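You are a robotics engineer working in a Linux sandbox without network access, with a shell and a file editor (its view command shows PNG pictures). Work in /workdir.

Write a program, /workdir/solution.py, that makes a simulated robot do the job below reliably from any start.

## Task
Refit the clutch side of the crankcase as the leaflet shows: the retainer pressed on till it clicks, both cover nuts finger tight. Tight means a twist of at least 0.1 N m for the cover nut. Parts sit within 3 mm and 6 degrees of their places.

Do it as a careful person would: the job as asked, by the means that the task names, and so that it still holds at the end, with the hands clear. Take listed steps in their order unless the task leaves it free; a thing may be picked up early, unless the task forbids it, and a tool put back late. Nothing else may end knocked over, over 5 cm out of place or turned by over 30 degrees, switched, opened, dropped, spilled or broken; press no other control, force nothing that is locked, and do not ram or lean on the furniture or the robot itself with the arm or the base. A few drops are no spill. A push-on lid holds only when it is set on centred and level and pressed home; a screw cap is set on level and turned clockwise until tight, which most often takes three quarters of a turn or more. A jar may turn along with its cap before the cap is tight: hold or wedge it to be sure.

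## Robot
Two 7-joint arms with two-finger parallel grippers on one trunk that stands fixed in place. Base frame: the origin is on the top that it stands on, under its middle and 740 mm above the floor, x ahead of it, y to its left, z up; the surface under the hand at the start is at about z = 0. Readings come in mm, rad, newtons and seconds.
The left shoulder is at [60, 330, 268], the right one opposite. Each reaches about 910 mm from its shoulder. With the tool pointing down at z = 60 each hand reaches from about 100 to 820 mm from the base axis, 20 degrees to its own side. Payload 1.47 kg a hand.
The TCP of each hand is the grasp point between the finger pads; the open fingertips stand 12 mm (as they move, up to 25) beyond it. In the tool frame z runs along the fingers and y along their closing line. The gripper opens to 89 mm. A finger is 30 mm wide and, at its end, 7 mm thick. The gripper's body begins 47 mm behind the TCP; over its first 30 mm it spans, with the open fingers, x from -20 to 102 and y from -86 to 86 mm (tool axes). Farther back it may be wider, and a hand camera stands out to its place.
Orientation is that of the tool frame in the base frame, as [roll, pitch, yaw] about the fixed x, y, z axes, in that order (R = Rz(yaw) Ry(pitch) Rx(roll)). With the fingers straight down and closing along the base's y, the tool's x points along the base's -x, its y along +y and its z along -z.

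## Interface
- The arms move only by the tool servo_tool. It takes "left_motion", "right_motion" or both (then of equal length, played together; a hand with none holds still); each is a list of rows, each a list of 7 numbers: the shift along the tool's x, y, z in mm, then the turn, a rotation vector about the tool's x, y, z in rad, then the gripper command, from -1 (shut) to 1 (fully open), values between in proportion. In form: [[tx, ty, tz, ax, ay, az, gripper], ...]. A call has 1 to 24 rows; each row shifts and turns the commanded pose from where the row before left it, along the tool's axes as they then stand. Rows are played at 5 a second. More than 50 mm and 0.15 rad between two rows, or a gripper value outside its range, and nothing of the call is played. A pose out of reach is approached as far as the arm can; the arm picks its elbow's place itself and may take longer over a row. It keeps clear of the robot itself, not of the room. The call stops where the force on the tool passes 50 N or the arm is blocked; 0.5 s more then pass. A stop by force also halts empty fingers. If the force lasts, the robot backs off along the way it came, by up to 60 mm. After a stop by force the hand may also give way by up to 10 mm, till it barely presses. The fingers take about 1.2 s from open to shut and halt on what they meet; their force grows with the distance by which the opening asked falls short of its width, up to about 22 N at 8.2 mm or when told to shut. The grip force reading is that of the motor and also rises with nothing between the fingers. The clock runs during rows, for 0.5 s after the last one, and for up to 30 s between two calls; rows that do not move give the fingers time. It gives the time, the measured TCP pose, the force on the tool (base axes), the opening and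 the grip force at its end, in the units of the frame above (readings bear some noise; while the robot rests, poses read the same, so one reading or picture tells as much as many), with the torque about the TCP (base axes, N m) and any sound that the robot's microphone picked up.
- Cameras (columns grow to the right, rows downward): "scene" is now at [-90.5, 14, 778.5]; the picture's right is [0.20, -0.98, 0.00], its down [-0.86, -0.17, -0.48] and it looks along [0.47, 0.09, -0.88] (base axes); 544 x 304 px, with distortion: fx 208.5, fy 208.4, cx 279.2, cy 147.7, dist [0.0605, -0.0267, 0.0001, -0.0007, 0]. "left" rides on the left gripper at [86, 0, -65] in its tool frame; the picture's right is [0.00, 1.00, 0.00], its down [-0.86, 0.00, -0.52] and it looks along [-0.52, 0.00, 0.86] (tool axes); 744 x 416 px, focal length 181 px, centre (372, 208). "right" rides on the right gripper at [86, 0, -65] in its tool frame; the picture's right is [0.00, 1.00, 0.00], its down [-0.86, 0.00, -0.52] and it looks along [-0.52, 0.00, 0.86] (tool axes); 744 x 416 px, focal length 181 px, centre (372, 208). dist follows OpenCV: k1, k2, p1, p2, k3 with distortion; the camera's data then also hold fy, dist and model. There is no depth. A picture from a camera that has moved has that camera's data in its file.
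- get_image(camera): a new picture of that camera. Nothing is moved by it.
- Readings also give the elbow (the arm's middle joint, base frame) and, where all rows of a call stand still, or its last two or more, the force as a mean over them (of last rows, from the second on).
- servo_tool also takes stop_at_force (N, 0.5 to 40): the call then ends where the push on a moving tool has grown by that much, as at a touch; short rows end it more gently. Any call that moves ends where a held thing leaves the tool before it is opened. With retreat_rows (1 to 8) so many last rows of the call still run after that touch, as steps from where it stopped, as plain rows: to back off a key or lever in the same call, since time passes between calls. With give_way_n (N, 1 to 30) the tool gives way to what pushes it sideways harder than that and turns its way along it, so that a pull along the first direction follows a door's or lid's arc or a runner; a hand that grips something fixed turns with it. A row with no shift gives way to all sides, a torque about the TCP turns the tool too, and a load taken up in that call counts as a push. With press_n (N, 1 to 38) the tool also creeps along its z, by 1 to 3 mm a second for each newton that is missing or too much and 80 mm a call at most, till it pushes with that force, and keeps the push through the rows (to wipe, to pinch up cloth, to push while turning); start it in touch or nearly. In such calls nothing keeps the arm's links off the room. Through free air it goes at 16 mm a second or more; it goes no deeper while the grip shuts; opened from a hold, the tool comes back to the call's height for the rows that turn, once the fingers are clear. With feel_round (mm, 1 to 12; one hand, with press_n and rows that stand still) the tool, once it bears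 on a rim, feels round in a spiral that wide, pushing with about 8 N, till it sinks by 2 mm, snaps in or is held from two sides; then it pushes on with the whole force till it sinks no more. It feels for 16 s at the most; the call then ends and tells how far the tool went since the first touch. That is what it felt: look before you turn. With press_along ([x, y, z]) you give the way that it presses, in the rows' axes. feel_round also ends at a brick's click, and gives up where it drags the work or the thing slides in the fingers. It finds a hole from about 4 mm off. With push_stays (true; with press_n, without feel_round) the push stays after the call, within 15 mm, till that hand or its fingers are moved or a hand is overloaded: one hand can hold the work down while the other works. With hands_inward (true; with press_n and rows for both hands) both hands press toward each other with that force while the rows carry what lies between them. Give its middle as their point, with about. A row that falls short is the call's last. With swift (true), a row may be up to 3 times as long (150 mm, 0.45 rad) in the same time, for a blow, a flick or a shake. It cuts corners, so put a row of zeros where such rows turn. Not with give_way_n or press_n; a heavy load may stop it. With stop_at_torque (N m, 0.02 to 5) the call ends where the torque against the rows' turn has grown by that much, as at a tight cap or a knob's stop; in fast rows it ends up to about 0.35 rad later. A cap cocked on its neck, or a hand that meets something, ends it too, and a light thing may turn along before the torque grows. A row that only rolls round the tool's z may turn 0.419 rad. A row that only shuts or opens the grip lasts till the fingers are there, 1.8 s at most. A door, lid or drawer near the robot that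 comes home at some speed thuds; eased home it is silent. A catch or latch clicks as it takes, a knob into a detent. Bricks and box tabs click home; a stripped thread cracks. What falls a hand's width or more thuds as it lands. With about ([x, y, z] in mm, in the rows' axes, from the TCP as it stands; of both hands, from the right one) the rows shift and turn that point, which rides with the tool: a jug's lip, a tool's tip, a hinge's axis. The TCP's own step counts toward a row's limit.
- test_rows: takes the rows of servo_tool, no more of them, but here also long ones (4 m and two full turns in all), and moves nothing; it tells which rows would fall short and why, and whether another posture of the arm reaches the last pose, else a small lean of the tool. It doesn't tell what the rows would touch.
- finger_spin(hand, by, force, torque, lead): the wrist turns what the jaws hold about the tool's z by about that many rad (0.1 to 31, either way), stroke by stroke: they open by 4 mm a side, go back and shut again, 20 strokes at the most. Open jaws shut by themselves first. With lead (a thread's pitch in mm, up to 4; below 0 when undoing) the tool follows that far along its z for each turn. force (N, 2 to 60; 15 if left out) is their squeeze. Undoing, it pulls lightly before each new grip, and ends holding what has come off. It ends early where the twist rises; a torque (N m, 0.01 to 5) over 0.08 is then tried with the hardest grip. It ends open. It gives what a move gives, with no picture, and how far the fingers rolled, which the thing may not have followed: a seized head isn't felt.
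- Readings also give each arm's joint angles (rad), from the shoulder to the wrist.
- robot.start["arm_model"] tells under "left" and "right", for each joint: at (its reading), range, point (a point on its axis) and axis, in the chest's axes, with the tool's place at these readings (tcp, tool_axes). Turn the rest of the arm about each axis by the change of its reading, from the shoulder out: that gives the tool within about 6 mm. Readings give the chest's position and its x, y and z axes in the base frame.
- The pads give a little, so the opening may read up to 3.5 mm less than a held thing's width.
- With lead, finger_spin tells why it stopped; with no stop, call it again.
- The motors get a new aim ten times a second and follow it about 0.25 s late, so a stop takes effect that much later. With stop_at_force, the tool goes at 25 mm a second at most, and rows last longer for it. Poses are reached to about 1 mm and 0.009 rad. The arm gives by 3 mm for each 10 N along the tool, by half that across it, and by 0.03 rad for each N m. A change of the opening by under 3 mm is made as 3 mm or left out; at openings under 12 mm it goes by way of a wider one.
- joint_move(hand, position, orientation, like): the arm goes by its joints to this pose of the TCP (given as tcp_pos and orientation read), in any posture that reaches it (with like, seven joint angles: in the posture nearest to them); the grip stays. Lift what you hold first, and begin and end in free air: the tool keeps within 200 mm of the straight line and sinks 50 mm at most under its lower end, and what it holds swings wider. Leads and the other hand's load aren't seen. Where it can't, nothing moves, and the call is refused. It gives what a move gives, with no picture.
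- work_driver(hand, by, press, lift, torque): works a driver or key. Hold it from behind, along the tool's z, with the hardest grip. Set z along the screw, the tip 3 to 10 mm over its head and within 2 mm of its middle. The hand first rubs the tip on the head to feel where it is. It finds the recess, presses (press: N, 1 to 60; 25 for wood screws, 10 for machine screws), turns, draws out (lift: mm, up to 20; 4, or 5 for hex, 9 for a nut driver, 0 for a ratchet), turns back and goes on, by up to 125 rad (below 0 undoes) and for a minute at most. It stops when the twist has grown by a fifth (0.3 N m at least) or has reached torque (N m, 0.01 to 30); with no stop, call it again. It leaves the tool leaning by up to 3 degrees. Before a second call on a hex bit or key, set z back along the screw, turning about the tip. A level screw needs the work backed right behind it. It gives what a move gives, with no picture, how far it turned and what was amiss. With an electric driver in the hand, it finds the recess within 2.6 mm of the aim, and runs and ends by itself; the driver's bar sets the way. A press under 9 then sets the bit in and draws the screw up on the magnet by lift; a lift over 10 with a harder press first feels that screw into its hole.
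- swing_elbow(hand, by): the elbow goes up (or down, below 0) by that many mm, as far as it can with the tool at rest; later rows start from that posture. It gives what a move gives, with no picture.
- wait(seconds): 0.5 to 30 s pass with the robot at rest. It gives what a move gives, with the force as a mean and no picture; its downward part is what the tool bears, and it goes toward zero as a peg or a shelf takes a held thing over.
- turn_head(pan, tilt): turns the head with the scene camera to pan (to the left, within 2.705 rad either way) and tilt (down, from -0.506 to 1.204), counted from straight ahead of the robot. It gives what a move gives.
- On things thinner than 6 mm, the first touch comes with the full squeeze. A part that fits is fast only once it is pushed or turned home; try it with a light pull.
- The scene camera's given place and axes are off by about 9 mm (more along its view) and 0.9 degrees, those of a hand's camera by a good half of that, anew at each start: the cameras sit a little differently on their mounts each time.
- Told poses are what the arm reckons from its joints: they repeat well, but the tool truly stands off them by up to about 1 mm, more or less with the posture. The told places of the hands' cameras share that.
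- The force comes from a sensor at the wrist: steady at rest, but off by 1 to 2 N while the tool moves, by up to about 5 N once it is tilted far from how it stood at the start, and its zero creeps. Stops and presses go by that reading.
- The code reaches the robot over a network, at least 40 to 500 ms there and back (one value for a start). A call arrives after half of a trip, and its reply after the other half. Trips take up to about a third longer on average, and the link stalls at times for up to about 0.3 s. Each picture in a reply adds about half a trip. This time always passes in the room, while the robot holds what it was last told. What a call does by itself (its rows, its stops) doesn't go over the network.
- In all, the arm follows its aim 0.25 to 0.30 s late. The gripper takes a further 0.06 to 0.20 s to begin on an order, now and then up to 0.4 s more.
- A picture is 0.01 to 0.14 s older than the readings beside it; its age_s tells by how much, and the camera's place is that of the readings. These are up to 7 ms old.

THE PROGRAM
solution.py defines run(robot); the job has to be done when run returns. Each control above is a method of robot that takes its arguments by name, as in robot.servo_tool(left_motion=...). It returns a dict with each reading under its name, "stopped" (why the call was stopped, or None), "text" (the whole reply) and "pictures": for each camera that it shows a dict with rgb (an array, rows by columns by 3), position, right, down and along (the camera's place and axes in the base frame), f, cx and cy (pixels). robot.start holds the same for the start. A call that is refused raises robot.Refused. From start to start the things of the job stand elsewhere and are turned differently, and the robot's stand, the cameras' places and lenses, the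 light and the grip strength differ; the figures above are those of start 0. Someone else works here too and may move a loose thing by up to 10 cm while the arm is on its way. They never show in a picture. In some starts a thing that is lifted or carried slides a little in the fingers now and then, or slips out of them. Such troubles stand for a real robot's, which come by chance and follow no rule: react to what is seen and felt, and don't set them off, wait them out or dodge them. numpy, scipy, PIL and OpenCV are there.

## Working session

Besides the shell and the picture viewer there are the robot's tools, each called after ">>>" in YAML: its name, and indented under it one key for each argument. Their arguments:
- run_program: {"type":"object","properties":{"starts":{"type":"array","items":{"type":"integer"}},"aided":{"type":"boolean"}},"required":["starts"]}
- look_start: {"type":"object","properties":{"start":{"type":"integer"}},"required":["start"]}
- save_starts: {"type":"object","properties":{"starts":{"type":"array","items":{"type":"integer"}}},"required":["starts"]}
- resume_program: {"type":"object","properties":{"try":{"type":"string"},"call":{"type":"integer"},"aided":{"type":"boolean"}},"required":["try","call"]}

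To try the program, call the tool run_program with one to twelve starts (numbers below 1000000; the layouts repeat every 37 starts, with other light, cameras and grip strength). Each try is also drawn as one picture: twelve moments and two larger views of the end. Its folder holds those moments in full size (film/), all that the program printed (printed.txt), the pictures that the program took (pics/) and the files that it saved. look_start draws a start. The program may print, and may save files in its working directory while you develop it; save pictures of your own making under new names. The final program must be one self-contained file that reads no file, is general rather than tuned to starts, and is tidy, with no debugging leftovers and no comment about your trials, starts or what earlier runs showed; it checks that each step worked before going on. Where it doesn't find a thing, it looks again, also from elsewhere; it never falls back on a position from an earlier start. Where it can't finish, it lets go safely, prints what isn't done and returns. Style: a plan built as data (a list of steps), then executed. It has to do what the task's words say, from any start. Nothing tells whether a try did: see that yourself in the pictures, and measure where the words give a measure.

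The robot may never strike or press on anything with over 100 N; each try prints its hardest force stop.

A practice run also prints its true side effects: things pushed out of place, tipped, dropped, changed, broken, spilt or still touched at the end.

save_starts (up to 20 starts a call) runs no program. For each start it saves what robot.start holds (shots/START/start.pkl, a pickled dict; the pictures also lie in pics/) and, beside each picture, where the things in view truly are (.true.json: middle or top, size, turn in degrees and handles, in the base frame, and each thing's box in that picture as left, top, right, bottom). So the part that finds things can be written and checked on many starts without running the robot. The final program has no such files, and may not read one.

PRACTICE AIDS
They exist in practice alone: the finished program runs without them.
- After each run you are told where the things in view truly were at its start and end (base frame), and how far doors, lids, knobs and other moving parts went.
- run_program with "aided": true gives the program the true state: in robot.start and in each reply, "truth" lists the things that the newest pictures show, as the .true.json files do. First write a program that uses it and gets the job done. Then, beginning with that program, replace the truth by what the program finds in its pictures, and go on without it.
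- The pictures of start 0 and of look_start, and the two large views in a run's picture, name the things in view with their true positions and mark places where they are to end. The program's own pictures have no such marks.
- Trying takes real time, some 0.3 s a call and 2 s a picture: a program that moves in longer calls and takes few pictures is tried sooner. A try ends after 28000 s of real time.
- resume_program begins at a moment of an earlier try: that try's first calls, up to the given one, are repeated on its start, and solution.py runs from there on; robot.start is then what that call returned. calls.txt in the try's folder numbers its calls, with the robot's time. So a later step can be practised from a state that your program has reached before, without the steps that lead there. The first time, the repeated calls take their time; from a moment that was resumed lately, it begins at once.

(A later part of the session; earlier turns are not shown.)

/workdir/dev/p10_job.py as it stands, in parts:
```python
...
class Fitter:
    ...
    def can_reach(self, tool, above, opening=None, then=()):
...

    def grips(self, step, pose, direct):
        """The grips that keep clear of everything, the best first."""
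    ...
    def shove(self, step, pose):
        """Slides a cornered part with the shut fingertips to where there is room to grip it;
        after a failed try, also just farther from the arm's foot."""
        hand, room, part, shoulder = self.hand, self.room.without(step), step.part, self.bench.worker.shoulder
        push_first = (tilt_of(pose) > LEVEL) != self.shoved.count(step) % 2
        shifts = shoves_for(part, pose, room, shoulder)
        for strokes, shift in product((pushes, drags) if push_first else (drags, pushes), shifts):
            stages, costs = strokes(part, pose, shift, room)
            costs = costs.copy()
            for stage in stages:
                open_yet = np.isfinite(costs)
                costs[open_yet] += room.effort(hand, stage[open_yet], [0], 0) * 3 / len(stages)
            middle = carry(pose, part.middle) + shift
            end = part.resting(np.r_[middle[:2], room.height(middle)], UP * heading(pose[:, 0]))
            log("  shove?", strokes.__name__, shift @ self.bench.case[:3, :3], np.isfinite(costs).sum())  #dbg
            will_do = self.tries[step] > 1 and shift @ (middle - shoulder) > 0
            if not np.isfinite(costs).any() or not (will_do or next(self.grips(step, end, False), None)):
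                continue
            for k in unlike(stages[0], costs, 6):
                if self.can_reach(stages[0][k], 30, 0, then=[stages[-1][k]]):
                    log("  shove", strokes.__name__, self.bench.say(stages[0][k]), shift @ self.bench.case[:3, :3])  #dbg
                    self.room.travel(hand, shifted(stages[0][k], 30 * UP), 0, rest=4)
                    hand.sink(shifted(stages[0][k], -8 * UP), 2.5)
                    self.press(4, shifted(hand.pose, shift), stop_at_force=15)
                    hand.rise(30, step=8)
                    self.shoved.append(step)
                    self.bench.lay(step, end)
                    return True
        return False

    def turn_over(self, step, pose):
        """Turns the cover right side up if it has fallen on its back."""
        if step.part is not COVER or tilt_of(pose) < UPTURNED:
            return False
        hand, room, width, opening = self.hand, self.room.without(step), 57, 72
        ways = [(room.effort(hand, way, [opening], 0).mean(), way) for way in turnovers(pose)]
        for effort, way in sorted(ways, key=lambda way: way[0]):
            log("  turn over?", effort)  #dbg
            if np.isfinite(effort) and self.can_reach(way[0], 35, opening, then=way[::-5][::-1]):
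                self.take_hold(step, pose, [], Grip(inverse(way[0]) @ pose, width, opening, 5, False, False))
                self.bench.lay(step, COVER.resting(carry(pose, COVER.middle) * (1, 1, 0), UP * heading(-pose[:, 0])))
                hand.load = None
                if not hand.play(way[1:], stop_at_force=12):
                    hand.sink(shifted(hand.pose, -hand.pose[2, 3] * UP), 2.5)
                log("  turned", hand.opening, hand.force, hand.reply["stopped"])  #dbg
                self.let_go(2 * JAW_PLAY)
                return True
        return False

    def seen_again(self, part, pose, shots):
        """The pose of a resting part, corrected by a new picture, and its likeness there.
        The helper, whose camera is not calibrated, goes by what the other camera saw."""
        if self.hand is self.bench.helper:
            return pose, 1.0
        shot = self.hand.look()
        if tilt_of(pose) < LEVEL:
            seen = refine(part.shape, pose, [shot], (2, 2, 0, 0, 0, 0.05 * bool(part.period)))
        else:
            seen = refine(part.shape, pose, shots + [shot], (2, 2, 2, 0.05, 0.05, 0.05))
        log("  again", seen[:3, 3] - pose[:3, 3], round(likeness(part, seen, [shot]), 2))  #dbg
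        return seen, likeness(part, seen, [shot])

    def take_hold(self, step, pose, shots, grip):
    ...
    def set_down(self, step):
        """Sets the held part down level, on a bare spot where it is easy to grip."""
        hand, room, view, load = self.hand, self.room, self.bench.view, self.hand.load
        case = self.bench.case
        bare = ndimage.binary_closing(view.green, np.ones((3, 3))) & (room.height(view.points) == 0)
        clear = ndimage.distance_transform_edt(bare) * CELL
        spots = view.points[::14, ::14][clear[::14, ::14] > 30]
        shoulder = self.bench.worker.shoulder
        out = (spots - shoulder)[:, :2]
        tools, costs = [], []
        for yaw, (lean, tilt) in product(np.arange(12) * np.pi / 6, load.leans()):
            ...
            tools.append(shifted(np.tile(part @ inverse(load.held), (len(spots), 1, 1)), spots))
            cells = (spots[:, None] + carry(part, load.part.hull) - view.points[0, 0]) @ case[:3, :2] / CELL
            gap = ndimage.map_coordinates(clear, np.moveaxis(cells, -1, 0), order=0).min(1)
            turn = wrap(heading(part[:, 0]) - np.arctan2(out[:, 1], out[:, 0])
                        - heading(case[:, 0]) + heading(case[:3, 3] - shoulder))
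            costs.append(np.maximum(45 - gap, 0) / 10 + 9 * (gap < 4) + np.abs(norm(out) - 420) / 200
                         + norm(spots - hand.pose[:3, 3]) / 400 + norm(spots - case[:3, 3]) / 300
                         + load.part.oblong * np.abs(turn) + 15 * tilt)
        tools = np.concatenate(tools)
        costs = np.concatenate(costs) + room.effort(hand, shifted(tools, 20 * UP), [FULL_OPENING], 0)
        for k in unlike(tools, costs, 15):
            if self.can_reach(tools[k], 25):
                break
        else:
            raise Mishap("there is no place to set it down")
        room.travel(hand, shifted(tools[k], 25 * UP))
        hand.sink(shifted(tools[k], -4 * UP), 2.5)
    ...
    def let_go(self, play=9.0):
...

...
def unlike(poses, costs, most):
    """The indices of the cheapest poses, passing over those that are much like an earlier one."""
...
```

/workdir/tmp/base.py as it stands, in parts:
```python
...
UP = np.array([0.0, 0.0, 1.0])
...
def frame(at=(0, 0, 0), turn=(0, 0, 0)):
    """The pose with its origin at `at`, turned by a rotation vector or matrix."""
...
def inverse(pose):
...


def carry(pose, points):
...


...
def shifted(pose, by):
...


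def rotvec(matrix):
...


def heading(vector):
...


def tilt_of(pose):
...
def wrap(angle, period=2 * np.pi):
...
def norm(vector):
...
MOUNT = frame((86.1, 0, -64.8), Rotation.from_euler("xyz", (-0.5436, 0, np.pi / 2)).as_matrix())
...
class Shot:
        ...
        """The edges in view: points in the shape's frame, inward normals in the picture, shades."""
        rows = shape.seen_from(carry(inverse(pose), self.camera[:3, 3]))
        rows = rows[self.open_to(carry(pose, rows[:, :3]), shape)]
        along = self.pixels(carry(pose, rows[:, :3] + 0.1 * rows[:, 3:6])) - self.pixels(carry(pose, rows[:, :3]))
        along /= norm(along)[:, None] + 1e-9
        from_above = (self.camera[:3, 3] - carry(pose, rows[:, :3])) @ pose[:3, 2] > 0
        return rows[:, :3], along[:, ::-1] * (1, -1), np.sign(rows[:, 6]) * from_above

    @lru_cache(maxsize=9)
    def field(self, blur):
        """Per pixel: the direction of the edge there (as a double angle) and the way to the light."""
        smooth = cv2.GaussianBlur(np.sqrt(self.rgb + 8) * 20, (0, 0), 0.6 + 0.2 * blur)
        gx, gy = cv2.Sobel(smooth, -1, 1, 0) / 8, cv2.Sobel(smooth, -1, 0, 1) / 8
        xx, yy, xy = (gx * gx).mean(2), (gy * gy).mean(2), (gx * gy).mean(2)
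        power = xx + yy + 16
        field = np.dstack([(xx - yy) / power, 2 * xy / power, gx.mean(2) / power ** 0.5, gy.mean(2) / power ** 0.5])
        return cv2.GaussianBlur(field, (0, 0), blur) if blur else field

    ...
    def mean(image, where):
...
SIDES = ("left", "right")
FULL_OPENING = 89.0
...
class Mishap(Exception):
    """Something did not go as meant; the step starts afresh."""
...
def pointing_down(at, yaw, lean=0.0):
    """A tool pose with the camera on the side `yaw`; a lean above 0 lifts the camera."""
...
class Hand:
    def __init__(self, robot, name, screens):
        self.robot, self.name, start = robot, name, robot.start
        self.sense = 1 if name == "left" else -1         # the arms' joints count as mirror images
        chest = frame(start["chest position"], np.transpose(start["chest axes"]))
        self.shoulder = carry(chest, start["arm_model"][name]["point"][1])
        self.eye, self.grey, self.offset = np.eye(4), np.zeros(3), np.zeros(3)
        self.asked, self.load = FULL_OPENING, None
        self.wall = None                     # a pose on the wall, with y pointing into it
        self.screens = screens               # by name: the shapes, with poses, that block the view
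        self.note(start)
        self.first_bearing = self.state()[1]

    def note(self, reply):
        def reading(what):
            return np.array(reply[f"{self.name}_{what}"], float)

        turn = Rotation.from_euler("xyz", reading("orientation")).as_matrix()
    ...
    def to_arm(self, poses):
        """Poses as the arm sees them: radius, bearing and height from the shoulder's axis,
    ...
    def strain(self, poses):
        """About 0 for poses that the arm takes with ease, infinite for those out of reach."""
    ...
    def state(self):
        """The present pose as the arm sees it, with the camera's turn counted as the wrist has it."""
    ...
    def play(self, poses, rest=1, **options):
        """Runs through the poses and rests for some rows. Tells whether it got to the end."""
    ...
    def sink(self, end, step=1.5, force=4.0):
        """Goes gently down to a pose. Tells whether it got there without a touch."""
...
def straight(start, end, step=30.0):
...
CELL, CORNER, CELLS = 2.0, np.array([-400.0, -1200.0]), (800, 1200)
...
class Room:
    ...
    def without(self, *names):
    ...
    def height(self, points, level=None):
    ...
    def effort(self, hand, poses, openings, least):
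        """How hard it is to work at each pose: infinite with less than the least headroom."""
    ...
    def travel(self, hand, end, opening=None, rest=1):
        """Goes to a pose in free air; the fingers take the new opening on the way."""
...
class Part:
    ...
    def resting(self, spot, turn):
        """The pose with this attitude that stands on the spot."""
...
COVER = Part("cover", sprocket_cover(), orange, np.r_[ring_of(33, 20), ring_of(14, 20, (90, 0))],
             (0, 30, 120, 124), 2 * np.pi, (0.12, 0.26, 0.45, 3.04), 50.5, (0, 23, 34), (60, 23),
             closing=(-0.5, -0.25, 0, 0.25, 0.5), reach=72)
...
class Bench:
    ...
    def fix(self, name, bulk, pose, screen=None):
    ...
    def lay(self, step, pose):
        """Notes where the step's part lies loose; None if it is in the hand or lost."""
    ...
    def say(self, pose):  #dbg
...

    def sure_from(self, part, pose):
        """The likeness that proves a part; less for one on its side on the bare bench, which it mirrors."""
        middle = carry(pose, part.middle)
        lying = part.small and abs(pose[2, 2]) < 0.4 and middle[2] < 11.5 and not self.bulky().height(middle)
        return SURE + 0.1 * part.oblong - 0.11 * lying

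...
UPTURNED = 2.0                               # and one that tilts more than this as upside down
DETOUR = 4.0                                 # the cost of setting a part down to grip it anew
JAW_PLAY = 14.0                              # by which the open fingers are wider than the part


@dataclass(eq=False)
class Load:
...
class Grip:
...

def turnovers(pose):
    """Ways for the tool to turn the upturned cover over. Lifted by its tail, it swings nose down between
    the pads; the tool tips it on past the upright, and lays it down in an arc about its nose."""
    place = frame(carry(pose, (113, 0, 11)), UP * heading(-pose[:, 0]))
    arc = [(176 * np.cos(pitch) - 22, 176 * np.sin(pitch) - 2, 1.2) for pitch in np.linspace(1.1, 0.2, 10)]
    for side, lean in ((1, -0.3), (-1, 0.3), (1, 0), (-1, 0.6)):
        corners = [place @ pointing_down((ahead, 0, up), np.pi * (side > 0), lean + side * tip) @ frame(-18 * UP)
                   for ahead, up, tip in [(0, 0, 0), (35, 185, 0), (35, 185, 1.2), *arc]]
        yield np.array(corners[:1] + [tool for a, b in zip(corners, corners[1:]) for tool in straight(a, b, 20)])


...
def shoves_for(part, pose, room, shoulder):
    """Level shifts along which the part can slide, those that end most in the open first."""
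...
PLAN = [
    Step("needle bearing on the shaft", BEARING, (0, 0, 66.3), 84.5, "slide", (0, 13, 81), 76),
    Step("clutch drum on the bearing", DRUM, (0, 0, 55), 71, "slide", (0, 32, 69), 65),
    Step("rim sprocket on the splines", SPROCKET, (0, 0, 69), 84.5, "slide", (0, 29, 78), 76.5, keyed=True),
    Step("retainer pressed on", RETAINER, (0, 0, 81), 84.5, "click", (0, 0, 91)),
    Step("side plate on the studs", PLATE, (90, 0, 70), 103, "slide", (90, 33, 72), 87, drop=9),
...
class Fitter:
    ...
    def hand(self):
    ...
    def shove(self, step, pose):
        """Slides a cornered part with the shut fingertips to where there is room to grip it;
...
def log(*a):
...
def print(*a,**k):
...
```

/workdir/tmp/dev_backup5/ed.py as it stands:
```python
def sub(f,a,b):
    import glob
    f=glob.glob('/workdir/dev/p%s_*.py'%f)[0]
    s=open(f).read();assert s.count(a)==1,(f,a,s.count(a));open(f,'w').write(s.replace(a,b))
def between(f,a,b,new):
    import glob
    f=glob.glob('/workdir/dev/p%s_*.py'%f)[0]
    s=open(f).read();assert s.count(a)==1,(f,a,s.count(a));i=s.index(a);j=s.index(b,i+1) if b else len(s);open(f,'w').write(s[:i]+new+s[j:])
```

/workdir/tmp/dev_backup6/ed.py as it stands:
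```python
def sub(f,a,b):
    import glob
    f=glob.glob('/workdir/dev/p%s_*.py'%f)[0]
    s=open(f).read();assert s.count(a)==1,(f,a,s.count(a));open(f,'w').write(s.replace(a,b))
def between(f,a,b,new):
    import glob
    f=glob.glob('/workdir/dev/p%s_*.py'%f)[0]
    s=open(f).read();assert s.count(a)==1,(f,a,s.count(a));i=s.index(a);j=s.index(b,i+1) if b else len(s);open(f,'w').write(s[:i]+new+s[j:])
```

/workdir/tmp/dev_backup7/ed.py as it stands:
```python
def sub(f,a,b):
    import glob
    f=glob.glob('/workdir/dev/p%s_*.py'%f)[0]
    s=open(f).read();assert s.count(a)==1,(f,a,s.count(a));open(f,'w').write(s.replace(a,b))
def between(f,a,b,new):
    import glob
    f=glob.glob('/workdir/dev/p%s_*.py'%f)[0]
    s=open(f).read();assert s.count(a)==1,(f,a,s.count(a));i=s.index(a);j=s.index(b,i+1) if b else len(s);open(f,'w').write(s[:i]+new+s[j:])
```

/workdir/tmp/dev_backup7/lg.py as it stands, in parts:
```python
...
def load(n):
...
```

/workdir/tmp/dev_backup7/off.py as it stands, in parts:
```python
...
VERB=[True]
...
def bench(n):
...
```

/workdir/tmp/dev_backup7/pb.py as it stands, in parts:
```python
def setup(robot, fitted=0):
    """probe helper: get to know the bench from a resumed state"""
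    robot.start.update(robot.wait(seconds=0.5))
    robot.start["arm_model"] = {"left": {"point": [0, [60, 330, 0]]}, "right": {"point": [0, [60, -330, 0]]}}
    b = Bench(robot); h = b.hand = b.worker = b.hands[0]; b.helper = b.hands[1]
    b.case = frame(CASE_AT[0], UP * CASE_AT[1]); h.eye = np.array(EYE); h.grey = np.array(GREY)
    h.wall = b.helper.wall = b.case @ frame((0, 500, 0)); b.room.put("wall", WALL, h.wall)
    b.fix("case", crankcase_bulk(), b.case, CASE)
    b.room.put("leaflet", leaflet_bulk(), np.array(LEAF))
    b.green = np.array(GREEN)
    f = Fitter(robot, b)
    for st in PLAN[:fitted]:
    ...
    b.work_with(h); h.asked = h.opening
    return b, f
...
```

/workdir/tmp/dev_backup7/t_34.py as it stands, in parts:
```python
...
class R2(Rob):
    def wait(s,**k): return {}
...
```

>>> save_starts:
  starts: [1046,1052,1053,1051,1040,1039,1100,1101,1102,1103,1104,1105,1106,1107,1108,1109,1110,1111,1112,1113]

```text
shots/1046: start.pkl, pics/000_scene.true.json, pics/000_right.true.json, pics/000_left.true.json
shots/1052: start.pkl, pics/000_scene.true.json, pics/000_right.true.json, pics/000_left.true.json
shots/1053: start.pkl, pics/000_scene.true.json, pics/000_right.true.json, pics/000_left.true.json
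shots/1051: start.pkl, pics/000_scene.true.json, pics/000_right.true.json, pics/000_left.true.json
shots/1040: start.pkl, pics/000_scene.true.json, pics/000_right.true.json, pics/000_left.true.json
shots/1039: start.pkl, pics/000_scene.true.json, pics/000_right.true.json, pics/000_left.true.json
shots/1100: start.pkl, pics/000_scene.true.json, pics/000_right.true.json, pics/000_left.true.json
shots/1101: start.pkl, pics/000_scene.true.json, pics/000_right.true.json, pics/000_left.true.json
shots/1102: start.pkl, pics/000_scene.true.json, pics/000_right.true.json, pics/000_left.true.json
shots/1103: start.pkl, pics/000_scene.true.json, pics/000_right.true.json, pics/000_left.true.json
shots/1104: start.pkl, pics/000_scene.true.json, pics/000_right.true.json, pics/000_left.true.json
shots/1105: start.pkl, pics/000_scene.true.json, pics/000_right.true.json, pics/000_left.true.json
shots/1106: start.pkl, pics/000_scene.true.json, pics/000_right.true.json, pics/000_left.true.json
shots/1107: start.pkl, pics/000_scene.true.json, pics/000_right.true.json, pics/000_left.true.json
shots/1108: start.pkl, pics/000_scene.true.json, pics/000_right.true.json, pics/000_left.true.json
shots/1109: start.pkl, pics/000_scene.true.json, pics/000_right.true.json, pics/000_left.true.json
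shots/1110: start.pkl, pics/000_scene.true.json, pics/000_right.true.json, pics/000_left.true.json
shots/1111: start.pkl, pics/000_scene.true.json, pics/000_right.true.json, pics/000_left.true.json
shots/1112: start.pkl, pics/000_scene.true.json, pics/000_right.true.json, pics/000_left.true.json
shots/1113: start.pkl, pics/000_scene.true.json, pics/000_right.true.json, pics/000_left.true.json
```

```bash
cd /workdir/dev; export OMP_NUM_THREADS=1; python - <<'EOF'
import glob,pickle,builtins
from p10_job import *
np.set_printoptions(precision=2,suppress=True,linewidth=200)
R=[]
for d in sorted(glob.glob('/workdir/shots/*'),key=lambda d:int(d.split('/')[-1])):
    s=pickle.load(open(d+'/start.pkl','rb'));row=[]
    for n in ('left','right'):
        p=s['pictures'][n];told=frame(p['position'],Rotation.from_matrix(np.array([p['right'],p['down'],p['along']]).T).as_matrix())
        tool=frame(s[n+'_tcp_pos'],Rotation.from_euler('xyz',s[n+'_orientation']).as_matrix())
        m=inverse(tool)@told
        row+=[*(m[:3,3]-MOUNT[:3,3]),*np.degrees(rotvec(inverse(MOUNT)@m)),p['f']]
    R.append(row)
    if int(d.split('/')[-1])>1000 or np.abs(np.array(row)[[0,1,2,7,8,9]]).max()>1: print(d.split('/')[-1],np.array(row))
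print(len(R),np.std(R,0),np.mean(R,0))
EOF
```

```text
10 [  0.5    1.05   0.2   -0.02   0.01   0.06 181.1   -2.1   -0.01   5.     0.    -0.04  -0.06 181.1 ]
12 [  0.84   0.04   0.01   0.02   0.    -0.   181.1    1.9   -0.19   1.     0.     0.04   0.09 181.1 ]
15 [ -2.2    0.29   5.2   -0.02   0.01  -0.09 181.1    0.8   -0.7    0.1   -0.03   0.02  -0.05 181.1 ]
16 [  1.    -0.29   0.2    0.01   0.01  -0.03 181.1    0.3   -0.71  -0.1   -0.04  -0.04  -0.03 181.1 ]
23 [  0.17  -1.04  -0.17   0.14  -0.07   0.01 181.1   -0.6    0.18   0.     0.12  -0.15  -0.02 181.1 ]
24 [  0.4    0.68   0.3   -0.09   0.07   0.03 181.1    1.04  -0.05   0.11  -0.14   0.05   0.03 181.1 ]
33 [  0.6   -1.14  -0.1   -0.09  -0.03   0.01 181.1   -0.5   -0.59  -0.3   -0.07  -0.02   0.07 181.1 ]
1039 [  0.6    0.42  -0.1   -0.07   0.06   0.04 181.1    0.53  -0.39  -0.13  -0.11   0.12   0.12 181.1 ]
1040 [  0.    -0.9    0.    -0.04   0.02   0.02 181.1   -0.9   -0.01  -0.1   -0.01  -0.02   0.05 181.1 ]
1046 [ -1.7    0.71   3.    -0.02   0.02   0.06 181.1    1.07   0.05  -0.01   0.02   0.03   0.05 181.1 ]
1051 [ -0.5    0.18   0.3    0.02  -0.     0.07 181.1    0.07   0.29  -0.07   0.07   0.05   0.   181.1 ]
1052 [  0.33  -0.79   0.07  -0.1    0.04   0.04 181.1   -0.3    0.22   0.1   -0.05   0.04   0.05 181.1 ]
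1053 [ -0.2    0.5    0.    -0.02  -0.01  -0.08 181.1    0.8    0.4    0.    -0.02   0.01  -0.08 181.1 ]
1100 [  0.87   0.54  -0.07   0.16  -0.08  -0.07 181.1    0.7   -0.69  -0.2    0.12   0.03  -0.07 181.1 ]
1101 [  0.2    0.53  -0.2    0.    -0.03  -0.04 181.1    0.6   -0.03   0.3   -0.04  -0.07  -0.03 181.1 ]
1102 [ -0.3    0.9   -0.2    0.06  -0.     0.12 181.1    0.83   0.5    0.17  -0.02  -0.09   0.01 181.1 ]
1103 [  0.6   -0.11  -0.    -0.07  -0.05  -0.05 181.1   -0.3   -0.43  -0.2   -0.08  -0.03  -0.09 181.1 ]
1104 [ -0.5    0.39   0.2    0.03   0.02  -0.01 181.1    0.4    0.34  -0.2    0.04   0.04   0.05 181.1 ]
1105 [  0.8   -0.8    0.    -0.08   0.02  -0.   181.1   -0.4   -0.56  -0.1    0.    -0.     0.03 181.1 ]
1106 [ -0.43   0.71  -0.01  -0.02  -0.06   0.07 181.1    0.9    0.58  -0.1   -0.04  -0.12   0.1  181.1 ]
1107 [ -0.9   -0.19   0.1    0.03  -0.09  -0.13 181.1    0.     0.35   0.5   -0.02  -0.03  -0.13 181.1 ]
1108 [ -0.07  -0.68  -0.13  -0.08   0.06  -0.04 181.1   -2.4   -0.06   3.4    0.02   0.06  -0.05 181.1 ]
1109 [  0.17   0.57  -0.17   0.01   0.05   0.04 181.1    0.6   -0.02  -0.    -0.09   0.03   0.   181.1 ]
1110 [ -0.3    0.86   0.     0.02  -0.    -0.05 181.1    1.     0.37   0.     0.02  -0.03  -0.08 181.1 ]
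1111 [ -0.2   -0.02  -0.1    0.03  -0.14  -0.04 181.1    0.4    0.42   0.1    0.04  -0.04   0.06 181.1 ]
1112 [  0.5   -0.79  -0.1    0.05   0.04   0.01 181.1   -0.4   -0.33   0.4    0.05  -0.     0.13 181.1 ]
1113 [  0.5   -1.09   0.1    0.04   0.09   0.   181.1   -0.2    0.09   0.1    0.02  -0.02  -0.   181.1 ]
62 [0.61 0.63 0.77 0.06 0.06 0.05 0.   0.69 0.37 0.78 0.06 0.06 0.06 0.  ] [  0.06  -0.11   0.11   0.01  -0.01   0.   181.1    0.07  -0.     0.16   0.    -0.     0.   181.1 ]
```

```bash
cd /workdir/dev; export OMP_NUM_THREADS=1; for f in ../runs/05[1]*/debug.txt ../runs/034*/debug.txt ../runs/03[12]*/debug.txt; do if grep -E "  check .* 66.3\].*proud -(2|1\.[5-9])" -q $f; then echo $f; grep "  check" $f | awk '{printf "%s ", $(NF-1)}'; echo; fi; done; grep -n "MOUNT" p*.py lg.py | cut -c1-170; cat lg.py
```

```text
../runs/034_start61/debug.txt
-1.6 -0.6 -1.1 -1.0 -0.7 -0.5 -0.7 -0.3 -0.5 
../runs/034_start62/debug.txt
-1.5 -1.3 -1.2 -1.8 -1.3 -1.3 -0.8 -0.5 
../runs/034_start67/debug.txt
-2.8 -1.1 -1.5 -1.5 -1.1 -0.8 -1.0 -0.9 
../runs/031_start145/debug.txt
-1.6 -0.8 -0.9 
../runs/031_start50/debug.txt
-1.9 -0.8 -0.7 -1.2 -0.5 -0.8 -0.5 -0.5 
p3_vision.py:5:MOUNT = frame((86.1, 0, -64.8), Rotation.from_euler("xyz", (-0.5436, 0, np.pi / 2)).as_matrix())
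p3_vision.py:31:        self.tool = self.told @ inverse(MOUNT)
p6_look.py:7:    return shifted(tool, place - (tool @ MOUNT)[:3, 3])
p6_look.py:38:    cameras = poses @ MOUNT
import pickle,sys,glob
sys.path.insert(0,'/workdir/dev')
from p3_vision import *
from mont import mont
np.set_printoptions(precision=2,suppress=True,linewidth=200)
class H:
    def __init__(s): s.eye=np.eye(4);s.grey=np.zeros(3)
def mkshot(h,told,rgb,opening):
    return Shot(h,dict(f=181.1,cx=372,cy=208,right=told[:3,0],down=told[:3,1],along=told[:3,2],position=told[:3,3],rgb=rgb),opening)
def readlog(d):
    import os
    if os.path.exists(d+'/log.pkl'): return pickle.load(open(d+'/log.pkl','rb'))
    f=open(d+'/log.stream','rb');L=[]
    while True:
        try: L.append(pickle.load(f))
        except Exception: return L
def load(n):
    d=glob.glob('/workdir/runs/%03d_*'%n)[0];L=readlog(d);hs=dict(left=H(),right=H());out=[]
    for l in L:
        s=mkshot(hs[l['hand']],l['told'],l['rgb'],l['opening']);s.tag=l['tag'];s.eye0=l['eye'];s.opening=l['opening'];hs[l['hand']].eye=l['eye'];out.append(s)
    return out
def ov(s,items,size=500,pad=8,box=None):
    uvs=[s.pixels(carry(P,s.edges(sh,P)[0])) for sh,P in items]
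    uv=uvs[0] if box is None else np.array(box,float).reshape(2,2)
    if len(uv)==0: uv=s.pixels(carry(items[0][1],items[0][0].corners()))
    lo=np.maximum(uv.min(0),0)-pad;hi=np.minimum(uv.max(0),(744,416))+pad;c=(lo+hi)/2;k=size/(hi-lo).max()
    im=cv2.warpAffine(s.rgb.clip(0,255).astype(np.uint8),np.array([[k,0,size/2-k*c[0]],[0,k,size/2-k*c[1]]]),(size,size),flags=cv2.INTER_CUBIC)
    for uv,col in zip(uvs,[(255,0,255),(0,255,255),(255,255,0),(255,0,0),(0,255,0)]*5):
        for p in (uv-c)*k+size/2:
            if abs(p).max()<5000: cv2.circle(im,(int(round(p[0])),int(round(p[1]))),1,col,-1)
    return im
def show(T): return '%s rv %s'%(T[:3,3],np.degrees(rotvec(T)))
```

```bash
cd /workdir; awk '$2>930 && $2<1330' runs/063_start1052/calls.txt | awk '{printf "%s:%s:%s ", $1,int($2),substr($4,1,4)}'; ls runs/063_start1052/pics | wc -l
```

```text
431:930:test 432:933:serv 433:933:get_ 434:934:test 435:936:serv 436:938:swin 437:938:get_ 438:939:test 439:941:serv 440:941:get_ 441:952:test 442:954:serv 443:955:get_ 444:959:test 445:964:serv 446:964:get_ 447:975:test 448:979:serv 449:983:serv 450:985:serv 451:987:serv 452:987:test 453:989:serv 454:990:get_ 455:993:test 456:997:serv 457:997:get_ 458:1005:test 459:1008:serv 460:1012:serv 461:1016:serv 462:1017:serv 463:1018:test 464:1020:serv 465:1020:get_ 466:1024:test 467:1029:serv 468:1029:get_ 469:1037:test 470:1041:serv 471:1045:serv 472:1048:serv 473:1050:serv 474:1050:test 475:1053:serv 476:1053:get_ 477:1056:test 478:1060:serv 479:1060:get_ 480:1068:test 481:1070:serv 482:1075:serv 483:1078:serv 484:1080:serv 485:1080:test 486:1082:serv 487:1083:get_ 488:1086:test 489:1091:serv 490:1091:get_ 491:1100:test 492:1104:serv 493:1108:serv 494:1111:serv 495:1113:serv 496:1113:test 497:1115:serv 498:1116:get_ 499:1119:test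 500:1123:serv 501:1123:get_ 502:1129:test 503:1134:serv 504:1139:serv 505:1142:serv 506:1144:serv 507:1146:serv 508:1146:test 509:1151:serv 510:1153:join 511:1153:test 512:1159:serv 513:1159:get_ 514:1163:test 515:1167:serv 516:1168:get_ 517:1176:test 518:1182:serv 519:1184:serv 520:1187:serv 521:1191:serv 522:1193:serv 523:1193:test 524:1195:serv 525:1196:get_ 526:1199:test 527:1202:serv 528:1202:get_ 529:1210:test 530:1213:serv 531:1218:serv 532:1221:serv 533:1223:serv 534:1223:test 535:1226:serv 536:1226:get_ 537:1229:test 538:1234:serv 539:1234:get_ 540:1242:test 541:1246:serv 542:1250:serv 543:1254:serv 544:1256:serv 545:1256:test 546:1258:serv 547:1259:get_ 548:1262:test 549:1265:serv 550:1266:get_ 551:1271:test 552:1275:serv 553:1279:serv 554:1282:serv 555:1284:serv 556:1285:test 557:1287:serv 558:1287:get_ 559:1291:test 560:1295:serv 561:1296:get_ 562:1304:test 563:1308:serv 564:1312:serv 565:1316:serv 566:1318:serv 567:1318:test 568:1320:serv 569:1321:get_ 570:1324:test 571:1327:serv 572:1328:get_ 374
```

```bash
cd /workdir/dev; export OMP_NUM_THREADS=1; python - <<'EOF'
from ed import *
sub(3,'''        self.tool = self.told @ inverse(MOUNT)
''','''        self.tool = self.told @ inverse(hand.mount)
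''')
sub(4,'''        self.note(start)
        self.first_bearing = self.state()[1]
''','''        self.note(start)
        self.first_bearing = self.state()[1]
        self.mount = MOUNT                   # the camera's told place, unless it is plainly told elsewhere
        told = carry(inverse(self.pose), start["pictures"][name]["position"])
        if norm(told - MOUNT[:3, 3]) > 1.4:
            self.mount = frame(told, MOUNT[:3, :3])
''')
s=open('lg.py').read().replace("s.grey=np.zeros(3)\n","s.grey=np.zeros(3);s.mount=MOUNT\n",1);open('lg.py','w').write(s)
s=open('pb.py').read().replace('''    robot.start.update(robot.wait(seconds=0.5))
''','''    robot.start.update(robot.wait(seconds=0.5))
    robot.start["pictures"] = {n: robot.get_image(camera=n)["pictures"][n] for n in SIDES}
''');open('pb.py','w').write(s)
EOF
cat > t_to.py <<'EOF'
from off import *
b,f,m=bench(16);h=b.hand
print(b.case[:3,3],b.say(m['leaf']),b.say(frame(h.shoulder)))
st=PLAN[5]
for s in PLAN[:5]:
    b.lay(s,None);b.fix(s,s.part.shape,b.case@frame(s.seat),s.part.shape)
for yaw in range(0,360,30):
    turn=frame(turn=UP*(heading(b.case[:,0])+np.radians(yaw)))@frame(turn=(0,3.04,0))
    pose=COVER.resting(carry(b.case,(-40,165,0)),turn[:3,:3])
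    room=b.room.without(st)
    out=[]
    for way in turnovers(pose):
        e=room.effort(h,way,[72],0);s=h.strain(way)
        out.append(''.join('.' if np.isfinite(x) else 'S' if not np.isfinite(y) else 'x' for x,y in zip(e,s)))
    print(yaw,b.say(pose));print('\n'.join('    '+o for o in out))
EOF
python t_to.py
```

```text
[464.4  390.14   0.  ] [-38.8 244.2   0.5] tilt 0.0 yaw -1.3 [ 328.6 -243.3  268.1] tilt 0.0 yaw 135.1
0 [ -5.9 163.9  36.1] tilt 174.2 yaw -180.0
    ....................SSSSSSSSSSS
    ....................SSSSSSSSSSS
    .................SSSSSSSSSSSSSS
    SSSSSSSSSSS....................
30 [ -9.9 181.1  36.1] tilt 174.2 yaw -150.0
    ............................xxx
    ..........................xxxxx
    ..........................xxxxx
    ............................xxx
60 [-22.  194.   36.1] tilt 174.2 yaw -120.0
    x.......................xxxxxxx
    x......................xxxxxxxx
    x..................xxxxxxxxSSSS
    xx......................xxxxxxx
90 [-38.9 199.1  36.1] tilt 174.2 yaw -90.0
    x...................SSSSSSSSSSS
    x...................SSSSSSSSSSS
    ..................SSSSSSSSSSSSS
    SSS.....................xxSSSSS
120 [-56.1 195.1  36.1] tilt 174.2 yaw -60.0
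    SSSSSSSSSSSSSSSSSSSSSSSSSSSSSSS
    S.................SSSSSSSSSSSSS
    SSSSSSSSSSSSSSSSSSSSSSSSSSSSSSS
    SSSSSSSSS.............SSSSSSSSS
150 [-69.  183.   36.1] tilt 174.2 yaw -30.0
    S...........SSSSSSSSSSSSSSSSSSS
    S.................SSSSSSSSSSSSS
    ..........SSSSSSSSSSSSSSSSSSSSS
    SSSSSSSSS.............SSSSSSSSS
180 [-74.1 166.1  36.1] tilt 174.2 yaw 0.0
    ......................SSSSSSSSS
    ......................SSSSSSSSS
    ..................SSSSSSSSSSSSS
    S...........................SSS
210 [-70.1 148.9  36.1] tilt 174.2 yaw 30.0
    xx.............................
    xx.............................
    x..............................
    xxx............................
240 [-58.  136.   36.1] tilt 174.2 yaw 60.0
    xxxxxxx.......................x
    xxx...........................x
    xxxx.........................xx
    xxxxx..........................
270 [-41.1 130.9  36.1] tilt 174.2 yaw 90.0
    xxxxxxxx...........SSSSSSSSSSSS
    xx.................SSSSSSSSSSSS
    xxxxx............SSSSSSSSSSSSSS
    SSSSSSSSSSS..................xS
300 [-23.9 134.9  36.1] tilt 174.2 yaw 120.0
    xxxxxxx...........SSSSSSSSSSSSS
    SSSSSSSSSSSSSSSSSSSSSSSSSSSSSSS
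    xxxx...........SSSSSSSSSSSSSSSS
    SSSSSSSSSSSSSSSSSSSSSSSSSSSSSSS
330 [-11.  147.   36.1] tilt 174.2 yaw 150.0
    xx................SSSSSSSSSSSSS
    SSSSSSSSSSSSSSSSSSSSSSSSSSSSSSS
    x...............SSSSSSSSSSSSSSS
    SSSSSSSSSSSSSSSSSSSSSSSSSSSSSSS
```

```bash
cd /workdir/dev; export OMP_NUM_THREADS=1; grep -h -E "turn over|turned|  shut|  held" ../runs/047*/debug.txt ../runs/048*/debug.txt | head -30; python - <<'EOF'
from ed import *
between(9,'def turnovers(pose):','@lru_cache\ndef touches','''def on_its_back(part, pose):
    return part is COVER and tilt_of(pose) > UPTURNED


@lru_cache
def turnovers():
    """Pairs of ways for the tool, from the upturned cover's tail, with x toward its nose. On the first it is
    hoisted and swings nose down between the pads; on the second it is tipped on, and laid down about its nose."""
    def way(side, lean, stops):
        corners = [pointing_down((ahead, 0, up), np.pi * (side > 0), lean + side * tip) @ frame(-18 * UP)
                   for ahead, up, tip in stops]
        return np.array(corners[:1] + [tool for a, b in zip(corners, corners[1:]) for tool in straight(a, b, 20)])

    arc = [(176 * np.cos(pitch) - 22, 176 * np.sin(pitch) - 2, 1.2) for pitch in np.linspace(1.1, 0.2, 10)]
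    return [(way(side, lean, [(0, 0, 0), (35, 185, 0)]), way(side, lean, [(35, 185, 0), (35, 185, 1.2), *arc]))
            for side, lean in ((1, -0.3), (-1, 0.3), (1, 0), (-1, 0.6))]


''')
sub(9,'''JAW_PLAY = 14.0                              # by which the open fingers are wider than the part
''','''JAW_PLAY = 14.0                              # by which the open fingers are wider than the part
TAIL, TAIL_WIDTH = np.array([113.0, 0, 11]), 57.0        # where the upturned cover is gripped
''')
sub(8,'''    def sure_from(self, part, pose):
''','''    def bare_spots(self, outlines):
        """Spots on the bare bench; and how far each outline, put at each spot, stays from other things."""
        points = self.view.points
        bare = ndimage.binary_closing(self.view.green, np.ones((3, 3))) & (self.room.height(points) == 0)
        clear = ndimage.distance_transform_edt(bare) * CELL
        spots = points[::14, ::14][clear[::14, ::14] > 30]
        cells = (spots[:, None] + np.array(outlines)[:, None] - points[0, 0]) @ self.case[:3, :2] / CELL
        return spots, ndimage.map_coordinates(clear, np.moveaxis(cells, -1, 0), order=0).min(-1)

    def sure_from(self, part, pose):
''')
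sub(10,'''            middle = carry(pose, part.middle) + shift
            end = part.resting(np.r_[middle[:2], room.height(middle)], UP * heading(pose[:, 0]))
            log("  shove?", strokes.__name__, shift @ self.bench.case[:3, :3], np.isfinite(costs).sum())  #dbg
            will_do = self.tries[step] > 1 and shift @ (middle - shoulder) > 0
            if not np.isfinite(costs).any() or not (will_do or next(self.grips(step, end, False), None)):
                continue
''','''            middle = carry(pose, part.middle) + shift
            turn = pose[:3, :3] if upturned else UP * heading(pose[:, 0])
            end = part.resting(np.r_[middle[:2], room.height(middle)], turn)
            log("  shove?", strokes.__name__, shift @ self.bench.case[:3, :3], np.isfinite(costs).sum())  #dbg
            holds = self.hoists(step, end) if upturned else self.grips(step, end, False)
            will_do = self.tries[step] > 1 and shift @ (middle - shoulder) > 0 and not upturned
            if not np.isfinite(costs).any() or not (will_do or next(holds, None)):
                continue
''')
sub(10,'''        shifts = shoves_for(part, pose, room, shoulder)
''','''        shifts, upturned = shoves_for(part, pose, room, shoulder), on_its_back(part, pose)
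''')
between(10,'    def turn_over(self, step, pose):','    def seen_again(','''    def hoists(self, step, pose):
        """The ways of hoisting the upturned cover that keep clear, the easiest first; each with its way down."""
        place, room = frame(carry(pose, TAIL), UP * heading(-pose[:, 0])), self.room.without(step)
        ways = [(place @ up, down) for up, down in turnovers()]
        efforts = np.array([room.effort(self.hand, up, [TAIL_WIDTH + JAW_PLAY], 0).mean() for up, _ in ways])
        log("  hoists", efforts)  #dbg
        yield from (ways[k] for k in np.argsort(efforts) if np.isfinite(efforts[k]))

    def turn_over(self, step, pose):
        """Turns the cover right side up if it has fallen on its back."""
        hand, opening = self.hand, TAIL_WIDTH + JAW_PLAY
        for up, down in self.hoists(step, pose) if on_its_back(step.part, pose) else ():
            if self.can_reach(up[0], 35, opening, then=up[-1:]):
                self.take_hold(step, pose, [], Grip(inverse(up[0]) @ pose, TAIL_WIDTH, opening, 5, False, False))
                self.bench.lay(step, pose)
                hand.load = None
                hand.play(up[1:], stop_at_force=12)
                log("  hoisted", hand.opening, hand.force, hand.reply["stopped"])  #dbg
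                if hand.opening < TAIL_WIDTH / 2:
                    raise Mishap("it slipped out of the fingers")
                hanging = inverse(down[0]) @ frame((35, 0, 185), (0, -np.pi / 2, 0)) @ frame(-TAIL)
                hand.load = Load(COVER, hanging, hand.opening - 4)
                self.bench.lay(step, None)
                self.lay_down(step, down)
                return True
        return False

    def lay_down(self, step, way):
        """Lays the hanging cover down right side up, on a bare spot with room for the tool's way."""
        hand, room = self.hand, self.room
        lying = frame((150, 0, 0), UP * np.pi) @ frame(-TAIL * (1, 1, 0))
        turns = [frame(14 * UP, UP * yaw) for yaw in np.arange(12) * np.pi / 6]
        spots, gaps = self.bench.bare_spots([carry(turn @ lying, COVER.hull) for turn in turns])
        places = np.concatenate([shifted(np.tile(turn, (len(spots), 1, 1)), spots) for turn in turns])
        costs = np.maximum(45 - gaps.ravel(), 0) / 10 + norm(places[:, :3, 3] - hand.pose[:3, 3]) / 200
        costs += sum(hand.strain(places @ tool) for tool in way[::-5]) + hand.strain(places @ way[0])
        for k in unlike(places, np.where(gaps.ravel() > 4, costs, np.inf), 25):
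            tools = places[k] @ way
            if np.isfinite(room.effort(hand, tools, [FULL_OPENING], 0)).all() and self.can_reach(tools[0], 0, then=tools[::-5][::-1]):
                break
        else:
            raise Mishap("there is no place to lay it down")
        room.travel(hand, tools[0])
        log("  lay down", self.bench.say(places[k]), hand.opening)  #dbg
        hand.load = None
        self.bench.lay(step, shifted(places[k] @ lying, -14 * UP))
        if not hand.play(tools[1:], stop_at_force=12):
            hand.sink(shifted(hand.pose, -hand.pose[2, 3] * UP), 2.5)
        log("  turned", hand.opening, hand.force, hand.reply["stopped"])  #dbg
        self.let_go(2 * JAW_PLAY)

''')
between(10,'        hand, room, view, load = self.hand, self.room, self.bench.view, self.hand.load','        tools = np.concatenate(tools)','''        hand, room, load = self.hand, self.room, self.hand.load
        case, shoulder = self.bench.case, self.bench.worker.shoulder
        yaws, leans, tilts = np.transpose([(yaw, *lean) for yaw, lean in product(np.arange(12) * np.pi / 6, load.leans())])
        parts = [load.part.resting(np.zeros(3), (pointing_down((0, 0, 0), yaw, lean) @ load.held)[:3, :3])
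                 for yaw, lean in zip(yaws, leans)]
        spots, gaps = self.bench.bare_spots([carry(part, load.part.hull) for part in parts])
        out = (spots - shoulder)[:, :2]
        tools, costs = [], []
        for part, gap, tilt in zip(parts, gaps, tilts):
            tools.append(shifted(np.tile(part @ inverse(load.held), (len(spots), 1, 1)), spots))
            turn = wrap(heading(part[:, 0]) - np.arctan2(out[:, 1], out[:, 0])
                        - heading(case[:, 0]) + heading(case[:3, 3] - shoulder))
            costs.append(np.maximum(45 - gap, 0) / 10 + 9 * (gap < 4) + np.abs(norm(out) - 420) / 200
                         + norm(spots - hand.pose[:3, 3]) / 400 + norm(spots - case[:3, 3]) / 300
                         + load.part.oblong * np.abs(turn) + 15 * tilt)
''')
EOF
sed -n '/def set_down/,/def let_go/p' p10_job.py
```

```text
  turn over? inf
  turn over? inf
  turn over? inf
  turn over? inf
  turn over? inf
  turn over? inf
  turn over? inf
  turn over? inf
  turn over? inf
  turn over? inf
  turn over? inf
  turn over? inf
  turn over? 0.3439480646913467
  shut 56.0 [ 0.8  -0.12  0.39] [-0.3 -0.4  0.8]
  held [-112.37   -0.16   28.78]
  turned 54.3 [-0.1  0.   0.2] stopped in row 3 (left hand): the force on the tool changed by as much as was asked; the commanded pose now lies on the row's line, as far along as the tool got
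  shut 50.4 [0.36 0.26 0.02] [-0.4 -0.1  0.2]
  held [ 0.22  0.13 47.5 ]
  turn over? inf
  turn over? inf
  turn over? inf
  turn over? inf
  turn over? inf
  turn over? inf
  turn over? inf
  turn over? inf
  turn over? inf
  turn over? inf
  turn over? inf
  turn over? inf
    def set_down(self, step):
        """Sets the held part down level, on a bare spot where it is easy to grip."""
        hand, room, load = self.hand, self.room, self.hand.load
        case, shoulder = self.bench.case, self.bench.worker.shoulder
        yaws, leans, tilts = np.transpose([(yaw, *lean) for yaw, lean in product(np.arange(12) * np.pi / 6, load.leans())])
        parts = [load.part.resting(np.zeros(3), (pointing_down((0, 0, 0), yaw, lean) @ load.held)[:3, :3])
                 for yaw, lean in zip(yaws, leans)]
        spots, gaps = self.bench.bare_spots([carry(part, load.part.hull) for part in parts])
        out = (spots - shoulder)[:, :2]
        tools, costs = [], []
        for part, gap, tilt in zip(parts, gaps, tilts):
            tools.append(shifted(np.tile(part @ inverse(load.held), (len(spots), 1, 1)), spots))
            turn = wrap(heading(part[:, 0]) - np.arctan2(out[:, 1], out[:, 0])
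                        - heading(case[:, 0]) + heading(case[:3, 3] - shoulder))
            costs.append(np.maximum(45 - gap, 0) / 10 + 9 * (gap < 4) + np.abs(norm(out) - 420) / 200
                         + norm(spots - hand.pose[:3, 3]) / 400 + norm(spots - case[:3, 3]) / 300
                         + load.part.oblong * np.abs(turn) + 15 * tilt)
        tools = np.concatenate(tools)
        costs = np.concatenate(costs) + room.effort(hand, shifted(tools, 20 * UP), [FULL_OPENING], 0)
        for k in unlike(tools, costs, 15):
            if self.can_reach(tools[k], 25):
                break
        else:
            raise Mishap("there is no place to set it down")
        room.travel(hand, shifted(tools[k], 25 * UP))
        hand.sink(shifted(tools[k], -4 * UP), 2.5)
        log("  set down", self.bench.say(hand.pose @ load.held), hand.reply["stopped"])  #dbg
        self.bench.lay(step, hand.pose @ load.held)
        self.let_go(JAW_PLAY)

    def let_go(self, play=9.0):
```

```bash
cd /workdir/dev; export OMP_NUM_THREADS=1; python - <<'EOF'
from ed import *
between(10,'    def turn_over(self, step, pose):','    def seen_again(','''    def turn_over(self, step, pose):
        """Turns the cover right side up if it has fallen on its back."""
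        hand, opening = self.hand, TAIL_WIDTH + JAW_PLAY
        for up, down in self.hoists(step, pose) if on_its_back(step.part, pose) else ():
            if self.can_reach(up[0], 35, opening, then=up[-1:]):
                self.take_hold(step, pose, [], Grip(inverse(up[0]) @ pose, TAIL_WIDTH, opening, 5, False, False))
                hand.load = Load(COVER, inverse(down[0]) @ HANGING, TAIL_WIDTH - 12)
                hand.play(up[1:], stop_at_force=12)
                log("  hoisted", hand.opening, hand.force, hand.reply["stopped"])  #dbg
                self.lay_down(step, shifted(down, 14 * UP))
                return True
        return False

    def lay_down(self, step, way):
        """Lays the hanging cover down right side up, on a bare spot with room for the tool's way."""
        hand, room = self.hand, self.room
        turns = [frame(turn=UP * yaw) for yaw in np.arange(12) * np.pi / 6]
        spots, gaps = self.bench.bare_spots([carry(turn @ LAID_DOWN, COVER.hull) for turn in turns])
        places = np.concatenate([shifted(np.tile(turn, (len(spots), 1, 1)), spots) for turn in turns])
        costs = (np.where(gaps > 4, np.maximum(45 - gaps, 0) / 10, np.inf).ravel()
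                 + norm(places[:, :3, 3] - hand.pose[:3, 3]) / 200 + sum(hand.strain(places @ tool) for tool in way[::3]))
        for k in unlike(places, costs, 25):
            tools = places[k] @ way
            clear = np.isfinite(room.effort(hand, tools, [FULL_OPENING], 0)).all()
            if clear and self.can_reach(tools[0], 0, then=tools[::-5][::-1]):
                break
        else:
            raise Mishap("there is no place to lay it down")
        room.travel(hand, tools[0])
        log("  lay down", self.bench.say(places[k]), hand.opening)  #dbg
        hand.load = None
        self.bench.lay(step, places[k] @ LAID_DOWN)
        if not hand.play(tools[1:], stop_at_force=12):
            hand.sink(shifted(hand.pose, -hand.pose[2, 3] * UP), 2.5)
        log("  turned", hand.opening, hand.force, hand.reply["stopped"])  #dbg
        self.let_go(2 * JAW_PLAY)

''')
sub(9,'''TAIL, TAIL_WIDTH = np.array([113.0, 0, 11]), 57.0        # where the upturned cover is gripped
''','''TAIL, TAIL_WIDTH = np.array([113.0, 0, 11]), 57.0                    # where the upturned cover is gripped
HANGING = frame((35, 0, 185), (0, -np.pi / 2, 0)) @ frame(-TAIL)     # its pose halfway through a turnover
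LAID_DOWN = frame((37, 0, 0))                                        # and at the end
''')
between(10,'        yaws, leans, tilts = np.transpose(','        tools = np.concatenate(tools)','''        ways = [(load.part.resting(np.zeros(3), (pointing_down((0, 0, 0), yaw, lean) @ load.held)[:3, :3]), tilt)
                for yaw, (lean, tilt) in product(np.arange(12) * np.pi / 6, load.leans())]
        spots, gaps = self.bench.bare_spots([carry(part, load.part.hull) for part, _ in ways])
        out = (spots - shoulder)[:, :2]
        tools, costs = [], []
        for (part, tilt), gap in zip(ways, gaps):
            tools.append(shifted(np.tile(part @ inverse(load.held), (len(spots), 1, 1)), spots))
            turn = wrap(heading(part[:, 0]) - np.arctan2(out[:, 1], out[:, 0])
                        - heading(case[:, 0]) + heading(case[:3, 3] - shoulder))
            costs.append(np.maximum(45 - gap, 0) / 10 + 9 * (gap < 4) + np.abs(norm(out) - 420) / 200
                         + norm(spots - hand.pose[:3, 3]) / 400 + norm(spots - case[:3, 3]) / 300
                         + load.part.oblong * np.abs(turn) + 15 * tilt)
''')
EOF
cat > t_to.py <<'EOF'
from off import *
import time
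b,f,m=bench(16);h=b.hand
st=PLAN[5]
for s in PLAN[:5]:
    b.lay(s,None);b.fix(s,s.part.shape,b.case@frame(s.seat),s.part.shape)
h.joints=np.zeros(7);h.opening=h.asked=54
class Done(Exception): pass
def travel(hand,end,*a,**k): print('   travel',b.say(end));raise Done
b.room.travel=travel
VERB[0]=False
for yaw in range(0,360,30):
    turn=frame(turn=UP*(heading(b.case[:,0])+np.radians(yaw)))@frame(turn=(0,3.04,0))
    pose=COVER.resting(carry(b.case,(-40,165,0)),turn[:3,:3])
    b.lay(st,pose);h.load=None
    h.pose=pointing_down(carry(b.case,(0,0,170)),heading(b.case[:3,3]-h.shoulder));h.joints[6]=0
    ws=list(f.hoists(st,pose));print(yaw,len(ws))
    t=time.time()
    if not ws:
        try: print('   shove',f.shove(st,pose))
        except Done: pass
    for up,down in ws[:2]:
        b.lay(st,None);h.pose=up[-1];h.load=Load(COVER,inverse(down[0])@HANGING,45);h.joints[6]=h.sense*h.to_arm(h.pose)[3]
        try: f.lay_down(st,shifted(down,14*UP))
        except Done: pass
        except Mishap as e: print('   ',e)
    print('   %.1f s'%(time.time()-t))
EOF
python t_to.py
```

```text
0 3
   travel [ 24.7 139.7 216.2] tilt 162.8 yaw -164.9
   travel [ 29.8 141.1 217. ] tilt 180.0 yaw -164.9
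   1.1 s
30 4
   travel [ 24.7 139.7 216.2] tilt 162.8 yaw -164.9
   travel [ 29.8 141.1 217. ] tilt 180.0 yaw -164.9
   0.8 s
60 0
   travel [ 67.3 205.6  56.6] tilt 168.5 yaw -164.9
   10.7 s
90 1
   travel [ 29.8 141.1 217. ] tilt 180.0 yaw -164.9
   0.6 s
120 0
   shove False
   7.0 s
150 0
   travel [ 77.1 165.1  55.7] tilt 180.0 yaw 175.1
   2.1 s
180 3
   travel [437.  -15.  216.2] tilt 162.8 yaw 45.1
   travel [471.3  40.3 216.2] tilt 162.8 yaw 15.1
   0.5 s
210 0
   travel [ 77.6 210.   56.6] tilt 168.5 yaw -174.9
   5.8 s
240 0
   travel [ 64.8 204.5  56.6] tilt 168.5 yaw -164.9
   3.8 s
270 0
   shove False
   0.0 s
300 0
   shove False
   4.2 s
330 0
   travel [ 75.2 209.   56.6] tilt 168.5 yaw -174.9
   3.3 s
```

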